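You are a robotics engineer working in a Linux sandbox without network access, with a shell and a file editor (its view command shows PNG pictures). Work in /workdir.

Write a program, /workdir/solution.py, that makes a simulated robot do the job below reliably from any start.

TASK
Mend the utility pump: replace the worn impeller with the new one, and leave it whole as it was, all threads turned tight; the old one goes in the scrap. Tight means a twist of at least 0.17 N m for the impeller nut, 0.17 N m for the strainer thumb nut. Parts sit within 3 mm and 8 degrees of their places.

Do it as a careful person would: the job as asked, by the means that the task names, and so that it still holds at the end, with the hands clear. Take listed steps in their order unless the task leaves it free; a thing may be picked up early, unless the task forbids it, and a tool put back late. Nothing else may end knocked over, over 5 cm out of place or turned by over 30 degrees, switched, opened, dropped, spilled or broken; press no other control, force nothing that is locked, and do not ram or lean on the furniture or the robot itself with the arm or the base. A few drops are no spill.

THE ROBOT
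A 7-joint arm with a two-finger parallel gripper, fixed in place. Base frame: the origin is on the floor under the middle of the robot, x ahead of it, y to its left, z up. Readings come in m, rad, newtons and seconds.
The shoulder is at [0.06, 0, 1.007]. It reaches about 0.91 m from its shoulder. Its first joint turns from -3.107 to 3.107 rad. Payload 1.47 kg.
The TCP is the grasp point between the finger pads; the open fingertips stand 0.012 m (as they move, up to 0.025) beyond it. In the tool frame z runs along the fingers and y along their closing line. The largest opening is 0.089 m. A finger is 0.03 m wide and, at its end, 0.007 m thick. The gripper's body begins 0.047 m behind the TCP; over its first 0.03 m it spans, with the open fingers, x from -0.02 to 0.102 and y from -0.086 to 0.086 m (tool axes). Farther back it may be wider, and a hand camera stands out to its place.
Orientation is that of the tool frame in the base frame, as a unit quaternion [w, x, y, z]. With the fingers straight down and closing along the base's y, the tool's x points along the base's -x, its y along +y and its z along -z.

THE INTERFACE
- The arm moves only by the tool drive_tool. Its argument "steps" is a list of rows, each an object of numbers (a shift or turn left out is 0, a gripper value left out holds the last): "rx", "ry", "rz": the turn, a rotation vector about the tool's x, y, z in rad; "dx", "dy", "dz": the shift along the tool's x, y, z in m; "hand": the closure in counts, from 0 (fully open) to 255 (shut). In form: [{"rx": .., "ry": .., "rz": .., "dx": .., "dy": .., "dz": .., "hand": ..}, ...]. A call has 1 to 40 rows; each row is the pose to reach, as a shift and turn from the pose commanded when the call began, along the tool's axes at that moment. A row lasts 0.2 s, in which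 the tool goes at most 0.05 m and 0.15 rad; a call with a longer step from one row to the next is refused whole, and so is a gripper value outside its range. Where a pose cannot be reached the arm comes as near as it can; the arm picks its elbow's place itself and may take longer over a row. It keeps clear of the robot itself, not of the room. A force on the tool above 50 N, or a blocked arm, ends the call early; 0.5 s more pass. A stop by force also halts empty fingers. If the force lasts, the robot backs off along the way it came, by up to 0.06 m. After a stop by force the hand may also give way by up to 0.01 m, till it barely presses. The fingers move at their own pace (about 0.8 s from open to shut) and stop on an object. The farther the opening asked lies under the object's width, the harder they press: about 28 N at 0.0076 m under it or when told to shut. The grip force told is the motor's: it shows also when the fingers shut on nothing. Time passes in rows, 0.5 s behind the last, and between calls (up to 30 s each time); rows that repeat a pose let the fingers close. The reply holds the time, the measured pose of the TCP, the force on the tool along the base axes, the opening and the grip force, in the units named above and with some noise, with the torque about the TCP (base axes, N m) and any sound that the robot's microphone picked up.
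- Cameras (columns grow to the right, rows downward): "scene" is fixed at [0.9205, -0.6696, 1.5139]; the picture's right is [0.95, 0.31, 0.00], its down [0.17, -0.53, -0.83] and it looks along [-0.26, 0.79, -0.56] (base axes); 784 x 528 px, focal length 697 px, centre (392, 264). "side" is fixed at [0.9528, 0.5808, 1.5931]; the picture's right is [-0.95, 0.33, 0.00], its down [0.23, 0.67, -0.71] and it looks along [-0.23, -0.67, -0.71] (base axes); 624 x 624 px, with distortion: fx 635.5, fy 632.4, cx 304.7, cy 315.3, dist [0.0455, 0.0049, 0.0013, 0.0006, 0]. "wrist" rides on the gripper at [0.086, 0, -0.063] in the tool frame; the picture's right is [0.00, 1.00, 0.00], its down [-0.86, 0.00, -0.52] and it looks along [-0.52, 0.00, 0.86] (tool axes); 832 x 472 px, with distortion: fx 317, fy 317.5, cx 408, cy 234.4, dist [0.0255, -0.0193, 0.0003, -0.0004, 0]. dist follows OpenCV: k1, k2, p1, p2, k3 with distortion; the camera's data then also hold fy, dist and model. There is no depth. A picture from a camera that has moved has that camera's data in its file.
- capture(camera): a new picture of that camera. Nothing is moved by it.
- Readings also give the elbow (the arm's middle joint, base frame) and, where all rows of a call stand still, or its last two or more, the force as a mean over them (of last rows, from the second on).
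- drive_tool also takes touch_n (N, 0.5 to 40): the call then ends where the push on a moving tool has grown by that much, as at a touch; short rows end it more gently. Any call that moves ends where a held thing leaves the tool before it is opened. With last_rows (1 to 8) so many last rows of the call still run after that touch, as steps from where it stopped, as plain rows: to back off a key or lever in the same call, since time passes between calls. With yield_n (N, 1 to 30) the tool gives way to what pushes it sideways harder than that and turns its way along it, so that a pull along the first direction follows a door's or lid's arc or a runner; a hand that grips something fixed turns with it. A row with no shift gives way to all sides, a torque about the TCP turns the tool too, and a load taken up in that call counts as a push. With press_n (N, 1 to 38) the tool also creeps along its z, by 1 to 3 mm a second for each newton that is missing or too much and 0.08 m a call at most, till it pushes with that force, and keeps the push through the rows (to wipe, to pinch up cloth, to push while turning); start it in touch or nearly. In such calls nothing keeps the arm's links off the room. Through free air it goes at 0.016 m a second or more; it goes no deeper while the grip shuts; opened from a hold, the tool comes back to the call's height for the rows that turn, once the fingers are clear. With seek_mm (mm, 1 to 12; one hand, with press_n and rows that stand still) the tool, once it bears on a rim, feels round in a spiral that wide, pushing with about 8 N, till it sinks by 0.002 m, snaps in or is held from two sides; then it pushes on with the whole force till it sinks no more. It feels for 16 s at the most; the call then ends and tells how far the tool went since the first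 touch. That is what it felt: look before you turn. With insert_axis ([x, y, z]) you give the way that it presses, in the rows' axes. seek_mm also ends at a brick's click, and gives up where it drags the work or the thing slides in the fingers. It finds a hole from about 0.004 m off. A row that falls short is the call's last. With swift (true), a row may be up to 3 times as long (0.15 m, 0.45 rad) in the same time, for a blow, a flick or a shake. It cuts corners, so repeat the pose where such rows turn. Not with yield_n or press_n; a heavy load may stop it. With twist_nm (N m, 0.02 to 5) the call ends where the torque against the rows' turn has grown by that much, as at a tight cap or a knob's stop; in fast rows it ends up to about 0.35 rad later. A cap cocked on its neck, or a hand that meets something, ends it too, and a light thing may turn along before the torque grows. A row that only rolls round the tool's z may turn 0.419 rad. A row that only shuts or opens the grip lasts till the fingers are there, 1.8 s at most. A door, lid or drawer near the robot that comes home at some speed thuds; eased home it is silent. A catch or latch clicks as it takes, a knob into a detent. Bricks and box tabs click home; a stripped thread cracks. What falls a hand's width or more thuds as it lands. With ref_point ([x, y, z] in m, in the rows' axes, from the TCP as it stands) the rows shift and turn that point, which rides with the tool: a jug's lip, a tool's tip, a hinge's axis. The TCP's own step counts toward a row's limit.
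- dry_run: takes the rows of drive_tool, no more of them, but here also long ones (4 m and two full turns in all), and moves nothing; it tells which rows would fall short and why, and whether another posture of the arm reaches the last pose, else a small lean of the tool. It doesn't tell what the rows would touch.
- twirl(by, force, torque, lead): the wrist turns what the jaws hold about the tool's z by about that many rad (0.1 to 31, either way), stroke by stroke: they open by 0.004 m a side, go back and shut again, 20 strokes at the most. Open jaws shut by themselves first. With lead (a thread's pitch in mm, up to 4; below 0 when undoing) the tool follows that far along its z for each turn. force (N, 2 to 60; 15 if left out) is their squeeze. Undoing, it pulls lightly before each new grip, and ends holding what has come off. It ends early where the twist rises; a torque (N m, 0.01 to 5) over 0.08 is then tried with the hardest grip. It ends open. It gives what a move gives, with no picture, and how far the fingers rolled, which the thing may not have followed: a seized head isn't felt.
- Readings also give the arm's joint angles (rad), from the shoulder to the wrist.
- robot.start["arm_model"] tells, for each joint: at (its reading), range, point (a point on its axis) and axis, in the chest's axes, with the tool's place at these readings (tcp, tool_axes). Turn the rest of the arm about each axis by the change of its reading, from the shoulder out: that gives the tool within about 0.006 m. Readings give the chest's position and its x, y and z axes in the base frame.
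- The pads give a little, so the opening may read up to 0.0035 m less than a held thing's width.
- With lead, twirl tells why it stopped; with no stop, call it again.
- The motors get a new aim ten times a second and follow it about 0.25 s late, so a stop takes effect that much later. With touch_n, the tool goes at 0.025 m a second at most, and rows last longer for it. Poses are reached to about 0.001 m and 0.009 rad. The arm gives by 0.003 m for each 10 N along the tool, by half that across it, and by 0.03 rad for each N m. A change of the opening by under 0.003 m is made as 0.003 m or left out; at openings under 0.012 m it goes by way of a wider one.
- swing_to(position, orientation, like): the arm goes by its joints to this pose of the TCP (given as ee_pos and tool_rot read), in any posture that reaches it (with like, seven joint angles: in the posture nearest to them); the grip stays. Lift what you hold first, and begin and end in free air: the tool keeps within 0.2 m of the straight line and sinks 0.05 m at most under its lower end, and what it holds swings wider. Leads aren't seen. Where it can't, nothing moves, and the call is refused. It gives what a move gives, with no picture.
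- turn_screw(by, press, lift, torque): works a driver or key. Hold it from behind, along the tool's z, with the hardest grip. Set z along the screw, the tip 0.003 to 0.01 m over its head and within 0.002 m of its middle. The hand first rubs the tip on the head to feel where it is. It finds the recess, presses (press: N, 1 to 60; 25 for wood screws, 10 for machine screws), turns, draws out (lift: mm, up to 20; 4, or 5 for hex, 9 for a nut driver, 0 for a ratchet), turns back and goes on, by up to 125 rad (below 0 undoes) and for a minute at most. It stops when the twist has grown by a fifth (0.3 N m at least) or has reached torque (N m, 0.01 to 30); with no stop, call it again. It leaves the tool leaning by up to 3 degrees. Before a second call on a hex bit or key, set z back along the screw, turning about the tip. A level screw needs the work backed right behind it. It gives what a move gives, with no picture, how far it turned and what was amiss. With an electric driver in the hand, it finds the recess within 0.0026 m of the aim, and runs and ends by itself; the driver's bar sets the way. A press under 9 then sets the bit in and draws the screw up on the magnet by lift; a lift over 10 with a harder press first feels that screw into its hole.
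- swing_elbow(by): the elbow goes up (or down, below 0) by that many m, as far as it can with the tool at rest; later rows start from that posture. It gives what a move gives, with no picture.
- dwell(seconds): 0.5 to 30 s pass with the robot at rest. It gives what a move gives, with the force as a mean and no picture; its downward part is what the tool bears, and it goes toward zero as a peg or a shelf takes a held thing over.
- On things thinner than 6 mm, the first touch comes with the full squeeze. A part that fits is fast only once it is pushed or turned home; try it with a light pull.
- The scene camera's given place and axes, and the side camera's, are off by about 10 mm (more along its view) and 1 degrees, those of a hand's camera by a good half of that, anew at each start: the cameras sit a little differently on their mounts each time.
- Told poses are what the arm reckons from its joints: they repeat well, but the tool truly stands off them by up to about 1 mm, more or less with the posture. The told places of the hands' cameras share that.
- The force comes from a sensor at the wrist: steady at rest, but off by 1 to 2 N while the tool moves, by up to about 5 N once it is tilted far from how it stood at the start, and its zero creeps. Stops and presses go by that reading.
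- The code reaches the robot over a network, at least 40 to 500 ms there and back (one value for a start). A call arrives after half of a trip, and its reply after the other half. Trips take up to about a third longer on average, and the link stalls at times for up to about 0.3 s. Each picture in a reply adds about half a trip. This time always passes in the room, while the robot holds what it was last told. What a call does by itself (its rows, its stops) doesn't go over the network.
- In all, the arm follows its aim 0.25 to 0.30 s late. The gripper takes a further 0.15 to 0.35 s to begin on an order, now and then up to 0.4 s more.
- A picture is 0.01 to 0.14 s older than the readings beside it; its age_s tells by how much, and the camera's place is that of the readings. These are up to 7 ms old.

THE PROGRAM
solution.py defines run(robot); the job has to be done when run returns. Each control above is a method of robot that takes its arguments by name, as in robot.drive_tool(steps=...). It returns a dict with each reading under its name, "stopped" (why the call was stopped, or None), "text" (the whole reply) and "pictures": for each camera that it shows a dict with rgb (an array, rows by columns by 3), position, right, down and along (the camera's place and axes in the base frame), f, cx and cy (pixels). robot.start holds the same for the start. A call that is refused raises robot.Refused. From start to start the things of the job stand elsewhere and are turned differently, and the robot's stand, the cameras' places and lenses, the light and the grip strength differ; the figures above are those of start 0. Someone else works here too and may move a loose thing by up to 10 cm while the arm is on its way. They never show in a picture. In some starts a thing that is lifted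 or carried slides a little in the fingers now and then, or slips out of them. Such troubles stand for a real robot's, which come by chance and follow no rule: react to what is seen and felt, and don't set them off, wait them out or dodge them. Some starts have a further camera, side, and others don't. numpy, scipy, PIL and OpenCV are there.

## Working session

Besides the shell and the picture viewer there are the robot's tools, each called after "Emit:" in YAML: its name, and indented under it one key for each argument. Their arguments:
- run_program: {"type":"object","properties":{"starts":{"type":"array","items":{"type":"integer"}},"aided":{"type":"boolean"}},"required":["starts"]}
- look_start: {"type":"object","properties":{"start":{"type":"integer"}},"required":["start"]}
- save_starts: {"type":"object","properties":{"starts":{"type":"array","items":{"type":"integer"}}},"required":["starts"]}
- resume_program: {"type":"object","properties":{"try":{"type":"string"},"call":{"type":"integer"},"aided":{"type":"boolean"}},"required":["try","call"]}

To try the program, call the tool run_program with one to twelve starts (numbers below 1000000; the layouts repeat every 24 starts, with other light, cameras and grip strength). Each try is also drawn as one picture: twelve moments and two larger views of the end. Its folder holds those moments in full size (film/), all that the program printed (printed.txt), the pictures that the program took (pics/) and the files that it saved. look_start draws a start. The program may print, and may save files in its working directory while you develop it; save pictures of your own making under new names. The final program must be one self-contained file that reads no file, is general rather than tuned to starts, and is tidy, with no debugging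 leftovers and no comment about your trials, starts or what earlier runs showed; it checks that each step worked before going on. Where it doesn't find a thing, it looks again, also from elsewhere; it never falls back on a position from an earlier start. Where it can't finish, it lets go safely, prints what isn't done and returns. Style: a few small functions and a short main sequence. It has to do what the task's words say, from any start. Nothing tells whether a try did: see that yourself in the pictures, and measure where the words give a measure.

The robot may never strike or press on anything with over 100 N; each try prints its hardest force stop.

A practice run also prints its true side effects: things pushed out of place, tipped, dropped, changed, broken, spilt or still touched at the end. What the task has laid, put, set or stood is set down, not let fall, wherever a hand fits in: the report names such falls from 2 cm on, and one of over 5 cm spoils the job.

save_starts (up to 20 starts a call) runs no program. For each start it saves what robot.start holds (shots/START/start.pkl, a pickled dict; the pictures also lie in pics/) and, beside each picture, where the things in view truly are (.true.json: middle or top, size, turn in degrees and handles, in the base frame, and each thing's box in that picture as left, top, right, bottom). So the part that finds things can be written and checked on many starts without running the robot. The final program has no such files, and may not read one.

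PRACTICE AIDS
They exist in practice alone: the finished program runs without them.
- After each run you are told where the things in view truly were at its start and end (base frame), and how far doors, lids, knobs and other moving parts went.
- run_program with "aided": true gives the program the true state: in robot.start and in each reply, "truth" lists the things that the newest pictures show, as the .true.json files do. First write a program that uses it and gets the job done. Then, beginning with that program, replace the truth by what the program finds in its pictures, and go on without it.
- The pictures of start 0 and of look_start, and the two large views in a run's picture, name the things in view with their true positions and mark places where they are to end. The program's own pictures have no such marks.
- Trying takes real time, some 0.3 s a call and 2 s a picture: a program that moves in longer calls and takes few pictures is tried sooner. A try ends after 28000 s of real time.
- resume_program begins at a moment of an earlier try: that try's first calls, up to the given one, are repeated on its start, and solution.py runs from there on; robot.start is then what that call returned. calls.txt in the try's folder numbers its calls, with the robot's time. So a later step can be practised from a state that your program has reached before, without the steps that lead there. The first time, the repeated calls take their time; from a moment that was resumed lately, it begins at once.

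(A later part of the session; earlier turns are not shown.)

View /tmp/a.png

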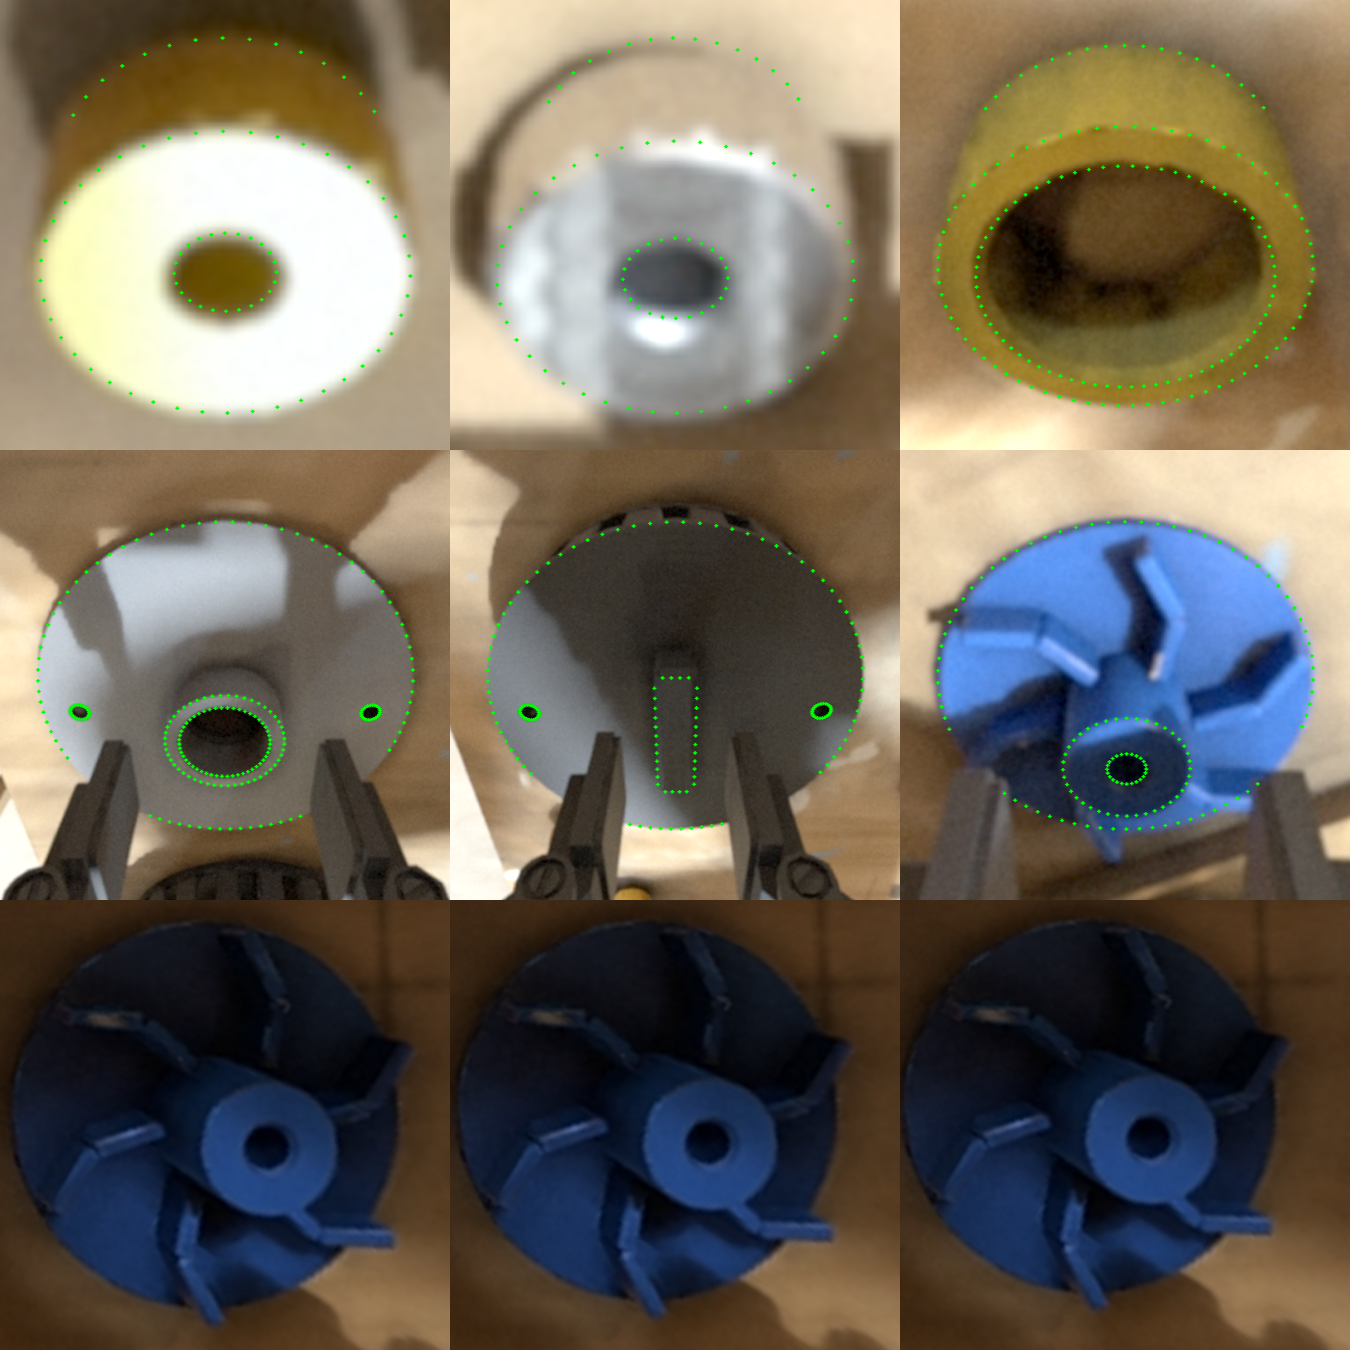

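```bash
cd /workdir; ls -la . dev runs; cat dev/collect.py
```

```text
.:
total 40
drwxr-xr-x  7 agent agent  4096 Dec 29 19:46 .
drwxr-xr-x 22 root  root   4096 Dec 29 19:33 ..
drwxr-xr-x  2 agent agent  4096 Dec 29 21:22 dev
drwxr-xr-x  2 agent agent  4096 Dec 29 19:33 pics
drwxr-xr-x 14 agent agent  4096 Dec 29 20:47 runs
drwxr-xr-x 26 agent agent  4096 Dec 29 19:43 shots
-rw-r--r--  1 agent agent 11025 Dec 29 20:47 solution.py
drwxr-xr-x  3 agent agent  4096 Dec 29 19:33 start0

dev:
total 96
drwxr-xr-x 2 agent agent 4096 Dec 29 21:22 .
drwxr-xr-x 7 agent agent 4096 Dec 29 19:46 ..
-rw-r--r-- 1 agent agent  402 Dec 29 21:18 anom.py
-rw-r--r-- 1 agent agent 8868 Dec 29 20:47 collect.py
-rw-r--r-- 1 agent agent  564 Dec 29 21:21 dbg.py
-rw-r--r-- 1 agent agent  934 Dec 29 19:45 e1.py
-rw-r--r-- 1 agent agent  686 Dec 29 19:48 e2.py
-rw-r--r-- 1 agent agent 1178 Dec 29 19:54 e3.py
-rw-r--r-- 1 agent agent 1279 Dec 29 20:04 e4.py
-rw-r--r-- 1 agent agent 1244 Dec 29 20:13 e5.py
-rw-r--r-- 1 agent agent 1182 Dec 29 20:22 e6.py
-rw-r--r-- 1 agent agent 1845 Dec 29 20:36 e7.py
-rw-r--r-- 1 agent agent 1883 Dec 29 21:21 geo.py
-rw-r--r-- 1 agent agent 2157 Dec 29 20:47 hook.py
-rwxr-xr-x 1 agent agent  260 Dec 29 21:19 lg.sh
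-rw-r--r-- 1 agent agent 2769 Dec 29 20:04 lib0.py
-rw-r--r-- 1 agent agent  487 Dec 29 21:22 mounts.pkl
-rw-r--r-- 1 agent agent 2775 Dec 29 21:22 t_cal.py
-rw-r--r-- 1 agent agent 3128 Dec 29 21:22 t_dim.py
-rw-r--r-- 1 agent agent 9246 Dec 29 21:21 v_core.py

runs:
total 56
drwxr-xr-x 14 agent agent 4096 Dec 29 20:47 .
drwxr-xr-x  7 agent agent 4096 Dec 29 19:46 ..
drwxr-xr-x  4 agent agent 4096 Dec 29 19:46 003_start0
drwxr-xr-x  4 agent agent 4096 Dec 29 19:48 004_start23
drwxr-xr-x  4 agent agent 4096 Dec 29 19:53 005_start23
drwxr-xr-x  4 agent agent 4096 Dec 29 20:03 006_start23
drwxr-xr-x  4 agent agent 4096 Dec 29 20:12 007_start23
drwxr-xr-x  4 agent agent 4096 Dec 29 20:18 008_start23
drwxr-xr-x  4 agent agent 4096 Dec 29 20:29 009_start23
drwxr-xr-x  4 agent agent 4096 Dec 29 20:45 010_start23
drwxr-xr-x  4 agent agent 4096 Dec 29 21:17 011_start16
drwxr-xr-x  4 agent agent 4096 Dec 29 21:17 011_start2
drwxr-xr-x  4 agent agent 4096 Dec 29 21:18 011_start5
drwxr-xr-x  4 agent agent 4096 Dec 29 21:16 011_start7
import numpy as np, cv2
from dataclasses import dataclass
from scipy.spatial.transform import Rotation
UP=np.array([0,0,1.]); BENCH=0.74; SH=np.array([0.06,0])
def wrap(a,p=2*np.pi): return (a+p/2)%p-p/2
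def azimuth(p): return np.arctan2(p[1]-SH[1],p[0]-SH[0])
def upright(yaw):
    c,s=np.cos(yaw),np.sin(yaw); return np.array([[c,s,0],[s,-c,0],[0,0,-1.]])
def counts(w): return float(np.clip(255*(1-w/0.0905),0,255))
class Arm:
    def __init__(s,robot): s.robot=robot; s.note(robot.start)
    def note(s,r):
        s.reply=r; s.pos=np.array(r['ee_pos']); w,*xyz=r['tool_rot']; s.rot=Rotation.from_quat([*xyz,w]).as_matrix(); s.width=r['grip_width']
        g=azimuth(s.pos)-r['joint angles'][6]; s.yaw=g+wrap(np.arctan2(s.rot[1,0],s.rot[0,0])-g); return r
    def move(s,pos=None,yaw=None,width=None,step=0.04,**kw):
        pos=s.pos if pos is None else np.asarray(pos,float); yaw=s.yaw if yaw is None else yaw
        p0,y0=s.pos,s.yaw
        n=int(max(1,np.ceil(np.linalg.norm(pos-p0)/step),np.ceil(abs(yaw-y0)/0.13)))
        for k0 in range(0,n,20):
            rows=[]
            for k in range(k0+1,min(n,k0+20)+1):
                d=s.rot.T@(p0+(pos-p0)*k/n-s.pos); w=Rotation.from_matrix(s.rot.T@upright(y0+(yaw-y0)*k/n)).as_rotvec()
                rows.append(dict(zip(('dx','dy','dz','rx','ry','rz'),map(float,[*d,*w]))))
                if width is not None: rows[-1]['hand']=counts(width)
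            if s.note(s.robot.drive_tool(steps=rows,**kw))['stopped']: break
        return s.reply['stopped']
    def grip(s,w): s.note(s.robot.drive_tool(steps=[{'hand':counts(w)}]))
    def look(s): return s.robot.capture(camera='wrist')
@dataclass
class Part:
    name:str; seat:np.ndarray; hold:float; width:float; opening:float; half:float; thread:bool=False; park:np.ndarray=None
def truth(name,near):
    T=[t for t in SPY.truth if t['name']==name]
    if not T: return None
    return min(T,key=lambda t:np.linalg.norm(np.array(t.get('centre',t.get('top')))[:2]-near[:2]))
def at(p,z): return np.array([p[0],p[1],z])
def run(robot):
    A=Arm(robot); t=truth('strainer foot',np.zeros(3)); nuts=[np.array(x['centre']) for x in SPY.truth if 'thumb' in x['name']]
    c=at(t['centre'],0); a=np.radians(t['yaw']); u=np.array([np.cos(a),np.sin(a),0]); v=np.array([-np.sin(a),np.cos(a),0]); Y=a+np.pi/2
    az=azimuth(c); r=np.linalg.norm(c[:2]-SH); rad=np.array([np.cos(az),np.sin(az),0])
    p=at(c-rad*max(0,r-0.5),1.12); q=Rotation.from_matrix(upright(az)).as_quat()
    A.note(robot.swing_to(position=p.tolist(),orientation=[float(x) for x in (q[3],*q[:3])],like=[float(az),0.1,0,1.5,0,1.4,0.])); A.look()
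    def calib():
        for k,(dy,z) in enumerate(((0,1.0),(-1.1,0.97),(-2.2,1.0),(1.1,0.97),(2.2,1.0),(0,0.96))):
            A.move(at(c,z),az+dy); A.look()
        A.move(at(c+0.07*u-0.03*v,1.0),Y); A.look(); A.move(at(c-0.07*u-0.03*v,1.0),Y); A.look()
    calib()
    def survey():
        for du in (0.2,-0.15):
            p=c+du*u-0.08*v; p=p-rad*max(0,np.linalg.norm(p[:2]-SH)-0.55); A.move(at(p,1.08),Y); A.look()
    survey()
    new=truth('new impeller',c) or [x for x in robot.start['truth'] if x['name']=='new impeller'][0]
    tray=[x for x in robot.start['truth'] if x['name']=='scrap'][0]
    parts=[Part('strainer thumb nut',at(c-0.056*u,0.905),0.027,0.022,0.036,0.007,True),Part('strainer thumb nut',at(c+0.056*u,0.905),0.027,0.022,0.036,0.007,True),
      Part('strainer foot',at(c,0.874),0.058,0.014,0.034,0.0235),Part('inlet filter sleeve',at(c,0.874),0.026,0.057,0.074,0.012),Part('suction plate',at(c,0.870),0.030,0.039,0.058,0.011),
      Part('impeller nut',at(c,0.880),0.027,0.020,0.034,0.007,True)]
    worn=Part('worn impeller',at(c,0.854),0.0415,0.0205,0.034,0.013); fresh=Part('new impeller',at(c,0.854),0.0415,0.0205,0.036,0.013,park=at(new['centre'],BENCH))
    taken=[(c,0.11),(at(new['centre'],0),0.05),(at(tray['top'],0),0.09)]
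    def plan(part,size):
        best=None
        for du in np.arange(-0.29+size,0.3,0.01):
            for dv in np.arange(-0.255+size,0.2 if du<-0.1 else 0.0,0.01):
                p=c+du*u+dv*v; rr=np.linalg.norm(p[:2]-SH)
                if not 0.28<rr<0.65 or np.hypot(du,dv)<0.19: continue
                gap=min(np.linalg.norm(p-q)-s-size for q,s in taken)
                sc=min(gap,0.03)*10-np.hypot(du+0.2,dv)*0.3+(0.1*du*-1 if size>0.05 else 0)
                if best is None or sc>best[0]: best=(sc,p,gap,du,dv)
        taken.append((best[1],size)); part.park=at(best[1],BENCH); print('park',part.name,np.round(best[2:],3))
    for i,size in ((2,0.07),(4,0.07),(3,0.04),(0,0.022),(1,0.022),(5,0.022)): plan(parts[i],size)
    def yaw_for(p):
        d=p-c; 
        if np.hypot(*d[:2])>0.185 and (d@v>-0.1 or abs(d@u)>0.17): return Y
        y=np.arctan2(d[1],d[0]); return azimuth(p)+np.clip(wrap(y-azimuth(p)),-2.2,2.2)
    def rel(part,tag):
        A.look(); t=truth(part.name,A.pos)
        if t is None: print(tag,part.name,'not seen'); return None
        d=A.rot.T@(np.array(t['centre'])-A.pos); d[2]-=part.hold-part.half
        print('%s %s call %d rel mm'%(tag,part.name,SPY.n),np.round(d*1000,1),'tilt',t['tilt'],'yaw',round(np.degrees(wrap(np.radians(t['yaw'])-A.yaw))),'w',A.width,'F',A.reply['grip_force']); return t
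    def high(part): return 0.935+part.hold
    def lower(p,yaw,extra=0.012):
        A.move(p+0.012*UP,yaw); return A.move(p-extra*UP,yaw,touch_n=3)
    def put(part,p,yaw):
        s=A.move(at(p,high(part)),yaw); 
        if s: print('STOP',s)
        rel(part,'carry'); lower(p+part.hold*UP,yaw); rel(part,'down'); A.grip(part.opening); A.move(A.pos+0.06*UP,yaw); A.look(); A.move(at(p,0.97),yaw)
    def remove(part):
        A.move(at(part.seat,0.97),Y,width=part.opening); A.look(); A.move(part.seat+(part.hold+0.02)*UP,Y); A.move(part.seat+part.hold*UP,Y,touch_n=4)
        if part.thread:
            for k in range(5):
                A.note(robot.twirl(by=-31,lead=-1.0,force=25))
                if A.reply['stopped']: print(A.reply['stopped']); break
        else: A.grip(0); rel(part,'gripped')
        s=A.move(at(A.pos,high(part)),step=0.015)
        if s: print('STOP',s)
        rel(part,'lifted')
    def take(part):
        for attempt in range(4):
            p=part.park; yaw=yaw_for(p)
            A.move(at(p,0.96),yaw,width=0.089); A.look(); t=truth(part.name,p)
            if t is None: print('lost',part.name); return False
            for z in (0.07,0.025):
                p=part.park=at(t['centre'],BENCH); yaw=yaw_for(p)
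                if 'foot' in part.name or 'plate' in part.name: yaw=Y+wrap(np.radians(t['yaw'])+np.pi/2-Y,np.pi)
                if 'new' in part.name: yaw=yaw+wrap(np.radians(t['yaw'])+np.pi/2-yaw,np.pi/3)
                A.move(at(p,A.pos[2]),yaw); A.move(p+(part.hold+z)*UP,yaw,width=part.opening); A.look(); t=truth(part.name,p) or t
            if np.linalg.norm(np.array(t['centre'])[:2]-p[:2])>0.003: print('MOVED',part.name); A.move(at(A.pos,0.96)); part.park=at(t['centre'],BENCH); continue
            A.move(p+part.hold*UP,yaw,touch_n=4); A.grip(0); rel(part,'gripped')
            s=A.move(at(p,high(part)),yaw)
            if s: print('STOP',s)
            rel(part,'lifted')
            if abs(A.width-part.width)<0.004: return True
            print('MISSED',part.name)
    def fit(part):
        for attempt in range(3):
            if not take(part): return False
            s=A.move(at(part.seat,high(part)),Y)
            if s: print('STOP',s)
            t=rel(part,'over')
            if t is None or abs(A.width-part.width)>0.004: continue
            goal=A.pos+part.seat+part.half*UP-np.array(t['centre'])+0.006*UP*part.thread
            A.move(at(goal,A.pos[2]),Y); A.move(goal-0.004*UP,Y,touch_n=4)
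            if A.pos[2]>goal[2]+0.003: print('seek',A.pos[2]-goal[2]); A.note(robot.drive_tool(steps=[{}]*3,press_n=8,seek_mm=3)); print(A.reply['stopped'],A.pos-goal)
            rel(part,'seated')
            if part.thread:
                for k in range(5):
                    A.note(robot.twirl(by=31,lead=1.0,force=25,torque=0.25))
                    if A.reply['stopped']: print(A.reply['stopped']); break
            else: A.grip(part.opening)
            A.move(at(A.pos,0.97)); A.move(yaw=Y); A.look(); return True
    for part in parts:
        remove(part); put(part,part.park,yaw_for(part.park))
    remove(worn); p=at(tray['top'],0.744); ex=np.linalg.norm(p[:2]-SH)
    e=np.array([np.cos(azimuth(p)),np.sin(azimuth(p)),0])
    A.move(at(p-e*max(0,ex-0.65),0.97),azimuth(p)); A.look(); p=at((truth('scrap',p) or tray)['top'],0.744); ex=np.linalg.norm(p[:2]-SH)
    A.move(at(p-e*max(0,ex-0.70),0.84)); rel(worn,'carry'); lower(at(A.pos,0.744+worn.hold),A.yaw); A.grip(0.04); A.move(A.pos+0.06*UP); A.look(); A.move(at(p-e*max(0,ex-0.65),0.97))
    for part in [fresh]+parts[::-1]:
        if not fit(part): print('FAILED',part.name); break
```

```bash
cd /workdir; cat dev/v_core.py; cat dev/hook.py
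```

```text
import cv2
import numpy as np
from scipy.optimize import least_squares
from scipy.spatial.transform import Rotation

UP = np.array([0.0, 0.0, 1.0])
CAMERA_IN_TOOL = np.array([0.086, 0.0, -0.063])


def wrap(angle, period=2 * np.pi):
    return (angle + period / 2) % period - period / 2


def heading(angle):
    return np.array([np.cos(angle), np.sin(angle), 0.0])


def at_height(point, z):
    return np.array([point[0], point[1], z])


def fingertip(width):
    """How far the fingertips stand beyond the TCP at this opening."""
    return np.interp(width, [0.022, 0.035, 0.05, 0.07, 0.089], [0.025, 0.0245, 0.0226, 0.0187, 0.012])


def make_pose(position, yaw=0.0):
    """A pose is x, y, z, yaw and a small lean about the base's x and y."""
    return np.array([*position, yaw, 0.0, 0.0])


def turn_of(pose):
    return (Rotation.from_rotvec([pose[4], pose[5], 0]) * Rotation.from_rotvec(pose[3] * UP)).as_matrix()


def ring(radius, z, x=0.0, wall=0, count=None):
    """Edge samples (point, tangent, wall normal); a wall's edge shows only while it faces the camera."""
    angle = np.linspace(0, 2 * np.pi, count or int(np.clip(4000 * radius, 24, 90)), endpoint=False)
    out = np.stack([np.cos(angle), np.sin(angle), 0 * angle], 1)
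    return np.hstack([radius * out + [x, 0, z], np.cross(UP, out), wall * out])


def line(start, end, count=12):
    start, end = np.array(start), np.array(end)
    along = (end - start) / np.linalg.norm(end - start)
    return np.array([[*p, *along, 0, 0, 0] for p in np.linspace(start, end, count + 2)[1:-1]])


def edge_tensor(tones, blur):
    """Per pixel: the double-angle direction of the colour gradient, and its energy."""
    red, green, blue = cv2.split(cv2.GaussianBlur(tones, (0, 0), blur))
    channels = cv2.merge([(red + 2 * green + blue) / 4, 1.5 * (red - green), 1.5 * (blue - green)])
    gx, gy = (cv2.Sobel(channels, -1, *order, scale=1 / 8) for order in ((1, 0), (0, 1)))
    xx, yy, xy = ((a * b).sum(2) for a, b in ((gx, gx), (gy, gy), (gx, gy)))
    return cv2.merge([xx - yy, 2 * xy, xx + yy])


def sample(image, pixels):
    pixels = np.asarray(pixels, np.float32)
    return cv2.remap(image, pixels[..., 0], pixels[..., 1], cv2.INTER_LINEAR, borderMode=cv2.BORDER_REPLICATE)


class View:
    """A picture with its camera; mount corrects the camera's told place and axes."""

    def __init__(self, picture, mount=np.zeros(6), hand=None):
        self.picture, self.hand = picture, hand
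        self.tones = np.log(picture["rgb"].astype(np.float32) + 10)
        self.edges = edge_tensor(self.tones, 1.0)
        self.set_mount(mount)

    def set_mount(self, mount):
        told = np.array([self.picture[axis] for axis in ("right", "down", "along")], float).T
        self.eye = self.picture["position"] + told @ mount[:3]
        self.axes = told @ Rotation.from_rotvec(mount[3:]).as_matrix()

    def project(self, points):
        x, y, depth = np.moveaxis((points - self.eye) @ self.axes, -1, 0)
        x, y = (np.clip(value / np.maximum(depth, 1e-3), -1.6, 1.6) for value in (x, y))
        k1, k2, p1, p2, k3 = self.picture.get("dist", np.zeros(5))
        r2 = x * x + y * y
        gain = 1 + r2 * (k1 + r2 * (k2 + r2 * k3))
        x, y = x * gain + 2 * p1 * x * y + p2 * (r2 + 2 * x * x), y * gain + 2 * p2 * x * y + p1 * (r2 + 2 * y * y)
        f = self.picture["f"]
        return np.stack([f * x + self.picture["cx"], self.picture.get("fy", f) * y + self.picture["cy"]], -1)

    def shows(self, points):
        """Which points lie in the picture and not behind a finger."""
        pixels = self.project(points)
        shown = ((pixels > 4) & (pixels < np.array(self.tones.shape[1::-1]) - 5)).all(-1)
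        if self.hand:
            tcp, axes, width = self.hand
            ray = (points - tcp) @ axes - CAMERA_IN_TOOL
            for x in (0.016, 0.0, -0.016):
                share = np.clip((x - CAMERA_IN_TOOL[0]) / np.minimum(ray[..., 0], -1e-6), 0, 1)
                px, py, pz = np.moveaxis(CAMERA_IN_TOOL + share[..., None] * ray, -1, 0)
                behind_tip, aside = fingertip(width) + 0.002 - pz, np.abs(py) - width / 2
                shown &= ~((abs(px) < 0.017) & (behind_tip > 0) & (aside > -0.001) & (aside < 0.009 + 0.4 * behind_tip))
        return shown


def placed(view, model, pose):
    """The model's edge samples that show at this pose: the rows, their pixels and their normals there."""
    turn = turn_of(pose)
    points = model[:, :3] @ turn.T + pose[:3]
    sight = view.eye - points
    facing = (model[:, 6:] @ turn.T * sight).sum(1) >= 0.15 * np.linalg.norm(sight, axis=1) * model[:, 6:].any(1)
    keep = facing & view.shows(points)
    pixels = view.project(points[keep])
    tangents = view.project(points[keep] + 1e-4 * model[keep, 3:6] @ turn.T) - pixels
    normals = tangents[:, ::-1] * [1, -1] / (np.linalg.norm(tangents, axis=1, keepdims=True) + 1e-9)
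    return model[keep], pixels, normals


def across(view, pixels, normals):
    """Edge energy across the given normals, and how well the edges there line up with them (-1 to 1)."""
    cos2, sin2, energy = np.moveaxis(sample(view.edges, pixels), -1, 0)
    nx, ny = normals[:, :1], normals[:, 1:]
    aligned = cos2 * (nx * nx - ny * ny) + sin2 * 2 * nx * ny
    return np.maximum(energy + aligned, 0) / 2, aligned / (energy + EDGE_FLOOR ** 2)


EDGE_FLOOR = 0.015


def match(view, model, pose, span):
    """For each sample, the nearest clear edge within span pixels: points, pixels, normals and weights."""
    rows, pixels, normals = placed(view, model, pose)
    if not len(rows):
        return rows[:, :3], pixels, normals, np.zeros(0)
    offsets = np.arange(-span - 0.5, span + 0.6, 0.5)
    energy, aligned = across(view, pixels[:, None] + offsets[:, None] * normals[:, None], normals)
    size = np.sqrt(energy)
    before, here, after = size[:, :-2], size[:, 1:-1], size[:, 2:]
    merit = (here > before) & (here >= after)
    merit = merit * np.sqrt(here) * np.maximum(aligned[:, 1:-1], 0) * np.exp(-(offsets[1:-1] / span) ** 2)
    best = np.arange(len(rows)), merit.argmax(1)
    shift = offsets[1:-1][best[1]] + 0.25 * (after - before)[best] / np.maximum((2 * here - before - after)[best], 1e-9)
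    weights = (merit[best] > 0) * np.maximum(aligned[:, 1:-1][best], 0)
    return rows[:, :3], pixels + np.clip(shift, -span, span)[:, None] * normals, normals, weights


def misfit(view, pose, matches):
    points, pixels, normals, weights = matches
    return weights * ((view.project(points @ turn_of(pose).T + pose[:3]) - pixels) * normals).sum(1)


def agreement(view, model, pose):
    """The share of the model's visible edges that the picture bears out."""
    matches = match(view, model, pose, 2)
    weights = matches[3]
    off = misfit(view, pose, matches) / np.maximum(weights, 1e-6)
    return (weights * np.exp(-(off / 1.5) ** 2)).sum() / max(len(weights), 0.35 * len(model))


def refine(view, model, pose, slack, spans=(5, 3, 2)):
    """Moves the pose onto the picture's edges; slack is how far each of its numbers may be off."""
    start, slack = pose, np.array(slack)
    free, step = np.flatnonzero(slack), np.zeros(np.count_nonzero(slack))
    moved = lambda step: start + np.eye(6)[free].T @ step * slack
    for span in spans:
        matches = match(view, model, moved(step), span)
        step = least_squares(lambda s: np.append(misfit(view, moved(s), matches), s), step,
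                             loss="soft_l1", f_scale=0.5, max_nfev=15).x
    return moved(step)


def floor_plan(centre, z, reach, cell):
    steps = np.arange(-reach, reach + cell / 2, cell)
    x, y = np.meshgrid(centre[0] + steps, centre[1] + steps)
    return np.stack([x, y, np.full_like(x, z)], -1)


def edge_votes(view, rings, centre, reach, cell):
    """For each place on a grid around the centre, how well the rings fit the picture there."""
    half = int(np.hypot(rings[:, 0], rings[:, 1]).max() / cell) + 2
    grid = floor_plan(centre, centre[2], reach + half * cell, cell)
    rings = rings[rings[:, 6:] @ (view.eye - centre) >= 0]
    votes, seen = np.zeros((2, *grid.shape[:2]), np.float32)
    for z in np.unique(rings[:, 2]):
        plane = grid + z * UP
        tensor = edge_tensor(sample(view.tones, view.project(plane)), 1.0)
        shown = view.shows(plane).astype(np.float32)
        kernels = np.zeros((3, 2 * half + 1, 2 * half + 1), np.float32)
        x, y, _, tx, ty = rings[rings[:, 2] == z, :5].T
        cells = np.rint(y / cell).astype(int) + half, np.rint(x / cell).astype(int) + half
        for kernel, value in zip(kernels, (ty * ty - tx * tx, -2 * tx * ty, 1)):
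            np.add.at(kernel, cells, value)
        scale = shown / (tensor[..., 2] + (1.5 * EDGE_FLOOR) ** 2)
        votes += sum(cv2.filter2D(tensor[..., k] * scale, -1, kernels[k]) for k in (0, 1))
        seen += cv2.filter2D(shown, -1, kernels[2])
    inner = slice(half, -half), slice(half, -half)
    return grid[inner], (votes / np.maximum(seen, 0.6 * len(rings)))[inner]


def peaks(grid, votes, count, apart):
    votes = votes.copy()
    for _ in range(count):
        best = grid[np.unravel_index(votes.argmax(), votes.shape)]
        yield best
        votes[np.linalg.norm(grid - best, axis=-1) < apart] = -np.inf


# ---------------------------------------------------------------- dev hook
import pickle as _pk, sys as _sys, time as _time
class _Spy:
    def __init__(s, robot):
        s._r = robot; s.start = robot.start; s.Refused = robot.Refused; s.n = 0; s.truth = robot.start.get('truth'); s.log = open('log.txt', 'w'); s.meta = {}
        s.last = robot.start
    def __getattr__(s, name):
        f = getattr(s._r, name)
        def call(**kw):
            fr = _sys._getframe(1); who = []; part = ''
            while fr and fr.f_code.co_name not in ('run', '<module>'):
                who.append(fr.f_code.co_name)
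                p = fr.f_locals.get('part')
                if p is not None and not part: part = getattr(p, 'name', '')
                fr = fr.f_back
            who = [w for w in who if not w.startswith('<')]
            r = f(**kw); s.n += 1
            if 'ee_pos' in r: s.last = r
            L = [l for l in r['text'].split('\n') if not l.startswith(('chest', 'elbow', 'truth', 'joints allow', 'mean force'))]
            txt = ' | '.join(L).replace('wrist_', '').replace("; the commanded pose now lies on the row's line, as far along as the tool got", '')
            a = {k: v for k, v in kw.items() if k not in ('steps', 'orientation', 'like')}
            s.log.write('%d %s [%s] %s %s :: %s\n' % (s.n, name, part, '<'.join(who[:4]), a or '', txt if name != 'capture' else '')); s.log.flush()
            if name == 'capture':
                if r.get('truth') is not None: s.truth = r['truth']
                pic = dict(r['pictures'][kw['camera']]); rgb = pic.pop('rgb')
                cv2.imwrite('p%03d.png' % s.n, rgb[..., ::-1])
                s.meta[s.n] = dict(pic=pic, cam=kw['camera'], truth=r.get('truth'), who=who, part=part, read={k: s.last[k] for k in ('ee_pos', 'tool_rot', 'grip_width', 'grip_force', 't', 'joint angles')})
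                _pk.dump(s.meta, open('meta.pkl', 'wb'))
            return r
        return call
_run = run
def run(robot):
    global SPY
    SPY = _Spy(robot); t0 = _time.time()
    try: _run(SPY)
    finally: print('real %.0f s, cpu %.0f s' % (_time.time() - t0, _time.process_time()))
```

```bash
cd /workdir; cat dev/t_cal.py; cat dev/t_dim.py; cat dev/geo.py; cat dev/dbg.py; cat dev/lg.sh; cat dev/anom.py; cat /tmp/mont.py
```

```text
from geo import *
from v_core import *
np.set_printoptions(precision=2,suppress=True,linewidth=200)
def hand_of(e):
    r=e['read']; w,*x=r['tool_rot']; return np.array(r['ee_pos']),Rotation.from_quat([*x,w]).as_matrix(),r['grip_width']
def pump_model(q):
    return np.vstack([ring(q[0],0,count=90)]+[r for x in (-q[4],q[4]) for r in (ring(q[1],q[3],x,count=42),ring(q[2],q[5],x,count=24))])
Q=[0.07,0.0114,0.003,0.0137,0.056,0.0135]
def first(view,c,yaw):
    M=pump_model(Q); best=[]
    for dz in np.arange(-0.021,0.022,0.003):
        grid,votes=edge_votes(view,ring(0.07,0),c+dz*UP,0.03,0.0015)
        best.append((votes.max(),tuple(next(peaks(grid,votes,1,0.01)))))
    out=[]
    for _,p in sorted(best)[-3:]:
        pose=refine(view,M[:90],make_pose(p,yaw),[.005,.005,.01,0,0,0],(5,3))
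        pose=refine(view,M,pose,[.005,.005,.01,.05,.02,.02],(6,4,3,2)); out.append((agreement(view,M,pose),pose))
    return max(out,key=lambda a:a[0])[1]
if __name__=='__main__':
  out={}
  for R in ('011_start2','011_start5','011_start16','011_start7'):
    m=shots(R); es=[e for e in m.values() if e['who'][1]=='calib']
    t=[t for t in es[0]['truth'] if t['name']=='strainer foot'][0]; c=at_height(t['centre'],0.905); yaw=np.radians(t['yaw'])
    V=[View(pic_of(e),hand=hand_of(e)) for e in es]; M=pump_model(Q)
    poses=[first(v,c,yaw) for v in V]; f0=[(v.picture['f'],v.picture['fy'],v.picture['cx'],v.picture['cy']) for v in V][0]
    print(R,np.array([agreement(v,M,p) for v,p in zip(V,poses)]))
    for free_q,free_f in ((0,0),(1,0),(1,1)):
        x=np.zeros(19); 
        def unpack(x):
            for v in V: 
                v.set_mount(x[:6]*[.005,.005,.005,.01,.01,.01]); v.picture.update(f=f0[0]*(1+x[15]*.01*free_f),fy=f0[1]*(1+x[15]*.01*free_f),cx=f0[2]+x[16]*free_f,cy=f0[3]+x[17]*free_f)
            return make_pose(c+[x[6]*.01,x[7]*.01,0],yaw+x[8]*.05), pump_model(np.array(Q)+x[9:15]*.001*free_q)
        for it in range(4):
            ms=[match(v,np.hstack([M[:,:9]]),p,2) for v,p in zip(V,poses)]
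            idx=[np.array([np.abs(M[:,:3]-r).sum(1).argmin() for r in a[0]]) for a in ms]
            x=least_squares(lambda x:np.concatenate([misfit(v,p,(MM[i,:3],*a[1:])) for p,MM in [unpack(x)] for v,a,i in zip(V,ms,idx)]+[x*.3]),x,loss='soft_l1',f_scale=.5).x
            p,M=unpack(x); poses=[p]*len(V)
        print(' mount mm',x[:3]*5,'deg',x[3:6]*.573,'pump mm',x[6:8]*10,'deg %.2f'%(x[8]*2.86),'q',np.array(Q)*1e3+x[9:15],'f',x[15:18],'agr %.3f'%np.mean([agreement(v,M,p) for v,p in zip(V,poses)]))
        if not free_f:
            out[R]=x[:6]*[.005,.005,.005,.01,.01,.01]
            print('   per view',np.array([(refine(v,M,poses[0],[.005,.005,0,0,0,0])-poses[0])[:2]*1e3 for v in V]).ravel())
  pickle.dump(out,open('mounts.pkl','wb'))
from t_cal import *
from dbg import overlay
mounts=pickle.load(open('mounts.pkl','rb'))
def nutm(q): return np.vstack([ring(q[0],q[1],count=44),ring(q[2],q[3],count=24),ring(q[4],0.0005,wall=1,count=40)])
def slv(q): return np.vstack([ring(q[0],q[1],count=70),ring(q[2],q[3],count=70),ring(q[4],0,wall=1,count=60)])
def plate(q): return np.vstack([ring(q[0],q[1],count=90),ring(q[2],q[3],count=50),ring(q[4],q[3],count=50),ring(q[5],q[1],q[6],count=24),ring(q[5],q[1],-q[6],count=24)])
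def strn(q): return np.vstack([ring(q[0],0.031,count=90),ring(q[1],0.031,q[2],count=24),ring(q[1],0.031,-q[2],count=24)]+[line((x,-q[4],q[5]),(x,q[4],q[5])) for x in (-q[3],q[3])]+[line((-q[3],y,q[5]),(q[3],y,q[5]),4) for y in (-q[4],q[4])])
def imp(q): return np.vstack([ring(q[0],q[1],count=80),ring(q[2],q[3],count=40),ring(q[4],q[3],count=24)])
P={'strainer thumb nut':(nutm,[.0119,.0137,.0032,.0135,.012]),'impeller nut':(nutm,[.0108,.0137,.0032,.0135,.011]),'inlet filter sleeve':(slv,[.029,.024,.0225,.024,.029]),
'suction plate':(plate,[.07,.004,.0195,.022,.0145,.0033,.056]),'strainer foot':(strn,[.0698,.0033,.056,.007,.025,.047]),'new impeller':(imp,[.034,.003,.0105,.026,.0037])}
ims=[]
for name,(fn,q0) in P.items():
    q0=np.array(q0); M=fn(q0); V=[]; poses=[]; T=[]; RR=[]
    for R in mounts:
        m=shots(R)
        for e in [e for e in m.values() if e['part']==name and e['who'][1]=='take']:
            ts=[t for t in e['truth'] if t['name']==name]
            if not ts or e['read']['ee_pos'][2]>0.9: continue
            t=min(ts,key=lambda t:np.linalg.norm(np.array(t['centre'])-e['read']['ee_pos']))
            v=View(pic_of(e),mounts[R],hand_of(e)); c=at_height(t['centre'],0.74)
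            grid,votes=edge_votes(v,M[:90] if name[-4:] in('foot','late') else M,c,0.008,0.0007)
            p=refine(v,M,make_pose(next(peaks(grid,votes,1,.01)),np.radians(t['yaw'])),[.003,.003,0,.03*(name[-4:] in('foot','late')),0,0]); V.append(v); poses.append(p); T.append(c); RR.append(R[9:])
    q=q0.copy()
    for it in range(5):
        M=fn(q); ms=[match(v,M,p,3 if it<2 else 2) for v,p in zip(V,poses)]
        idx=[np.array([np.abs(M[:,:3]-r).sum(1).argmin() for r in a[0]]) for a in ms]
        def res(x):
            MM=fn(q0+x[:len(q0)]*.001); d=x[len(q0):].reshape(-1,2)*.001
            return np.concatenate([misfit(v,p+[*dd,0,0,0,0],(MM[i,:3],*a[1:])) for v,p,dd,a,i in zip(V,poses,d,ms,idx)]+[x[:len(q0)]*1.0])
        x=least_squares(res,np.append((q-q0)*1e3,np.zeros(2*len(V))),loss='soft_l1',f_scale=.5,max_nfev=10).x; q=q0+x[:len(q0)]*.001
        poses=[p+[*dd,0,0,0,0] for p,dd in zip(poses,x[len(q0):].reshape(-1,2)*.001)]
    M=fn(q); print(name,q*1e3,'agr',np.array([agreement(v,M,p) for v,p in zip(V,poses)]))
    print('   err',' '.join('%s:%.1f,%.1f'%(r,*((p[:2]-t[:2])*1e3)) for r,p,t in zip(RR,poses,T)))
    ims.append(overlay(V[-1],M,poses[-1],placed,size=450))
    if name=='new impeller':
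        o=[ortho(dict(v.picture,position=v.eye,right=v.axes[:,0],down=v.axes[:,1],along=v.axes[:,2]),p[:3],0.74+z,0.04,0.04/225,p[3]) for v,p in ((V[4],poses[4]),) for z in (.011,.014,.017)]
tile(ims+o,3)
import numpy as np, cv2, pickle
def K(pic): return np.array([[pic['f'],0,pic['cx']],[0,pic.get('fy',pic['f']),pic['cy']],[0,0,1.]])
def D(pic): return np.array(pic.get('dist',np.zeros(5)),float)
def RC(pic): return np.array([pic['right'],pic['down'],pic['along']],float)
def proj(pic,P):
    P=np.asarray(P,float); Q=(P.reshape(-1,3)-pic['position'])@RC(pic).T
    x=Q[:,0]/Q[:,2]; y=Q[:,1]/Q[:,2]; k1,k2,p1,p2,k3=D(pic); r=x*x+y*y
    g=1+k1*r+k2*r*r+k3*r**3
    X=x*g+2*p1*x*y+p2*(r+2*x*x); Y=y*g+p1*(r+2*y*y)+2*p2*x*y
    o=np.stack([pic['f']*X+pic['cx'],pic.get('fy',pic['f'])*Y+pic['cy']],1)
    o[(Q[:,2]<=0)|(r>3)]=-1e4
    return o.reshape(P.shape[:-1]+(2,))
def ortho(pic,c,z,half,res,yaw=0):
    n=int(2*half/res); a=(np.arange(n)-n/2+.5)*res
    U,V=np.meshgrid(a,-a); u=np.array([np.cos(yaw),np.sin(yaw),0]); v=np.array([-np.sin(yaw),np.cos(yaw),0])
    P=np.array([c[0],c[1],z])+U[...,None]*u+V[...,None]*v
    m=proj(pic,P).astype(np.float32)
    return cv2.remap(pic['rgb'],m[...,0],m[...,1],cv2.INTER_CUBIC)
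def load(f): return pickle.load(open(f,'rb'))
import glob
from scipy.spatial.transform import Rotation
def shots(R):
    m=pickle.load(open(f'/workdir/runs/{R}/meta.pkl','rb'))
    for k,e in m.items(): e['who']+=['']*3; e['file']=f'/workdir/runs/{R}/p{k:03d}.png'; e['k']=k
    return m
def pic_of(e): return dict(e['pic'],rgb=cv2.imread(e['file'])[...,::-1].copy())
def tile(ims,cols,out='/tmp/a.png'):
    h=max(i.shape[0] for i in ims); w=max(i.shape[1] for i in ims); rows=-(-len(ims)//cols)
    M=np.zeros((rows*h,cols*w,3),np.uint8)
    for k,i in enumerate(ims): M[k//cols*h:k//cols*h+i.shape[0],k%cols*w:k%cols*w+i.shape[1]]=i
    cv2.imwrite(out,M[...,::-1])
def crop(im,c,half,size):
    M=np.array([[size/2/half,0,size/2-c[0]*size/2/half],[0,size/2/half,size/2-c[1]*size/2/half]])
    return cv2.warpAffine(im,M,(size,size),flags=cv2.INTER_CUBIC)
from geo import *
def overlay(view,model,pose,placed,half=None,size=400,c=None):
    rows,px,n=placed(view,model,pose)
    allpx=view.project(np.array([pose[:3]]))[0] if not len(px) else (px.min(0)+px.max(0))/2
    c=allpx if c is None else c
    half=half or (max(np.ptp(px,axis=0).max()*0.6,25) if len(px) else 100)
    im=crop(view.picture['rgb'],c,half,size); im=(255*(im/max(np.percentile(im,99),40)).clip(0,1)**0.7).astype(np.uint8)
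    for p in (px-c)*size/2/half+size/2: cv2.circle(im,(int(p[0]*8),int(p[1]*8)),10,(0,255,0),-1,cv2.LINE_AA,3)
    return im
#!/bin/bash
# lg.sh run from to
sed -n "$2,$3p" $1/log.txt | sed 's/joint angles: \[[^]]*\]//; s/tool_rot: \[[^]]*\]//; s/drive_tool/dt/; s/|  |/|/g; s/the force on the tool changed by as much as was asked/touch/; s/grip_//g; s/ee_pos: //' | cut -c1-${4:-250}
import sys,re,numpy as np
for R in sys.argv[1:]:
    print('==',R)
    for l in open(R+'/printed.txt'):
        m=re.search(r'rel mm \[(.*)\] tilt (\d+)',l)
        if m:
            d=np.array(m[1].split(),float)
            if np.abs(d).max()>2 or int(m[2])>2: print(l.strip())
        elif not l.startswith(('the twist at the wrist rose to','it has come off','real','park')): print(l.strip()[:200])
import sys
from PIL import Image, ImageDraw
def mont(files,out,cols,w,labels=None):
    ims=[Image.open(f).convert('RGB') if isinstance(f,str) else f for f in files]
    ims=[i.resize((w,int(i.height*w/i.width)),Image.LANCZOS) for i in ims]
    h=max(i.height for i in ims); rows=(len(ims)+cols-1)//cols
    M=Image.new('RGB',(cols*w,rows*h))
    for k,i in enumerate(ims):
        M.paste(i,(k%cols*w,k//cols*h))
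        ImageDraw.Draw(M).text((k%cols*w+3,k//cols*h+3),str(labels[k] if labels else k),fill=(255,255,0))
    M.save(out)
if __name__=='__main__':
    mont(sys.argv[4:],sys.argv[1],int(sys.argv[2]),int(sys.argv[3]))
```

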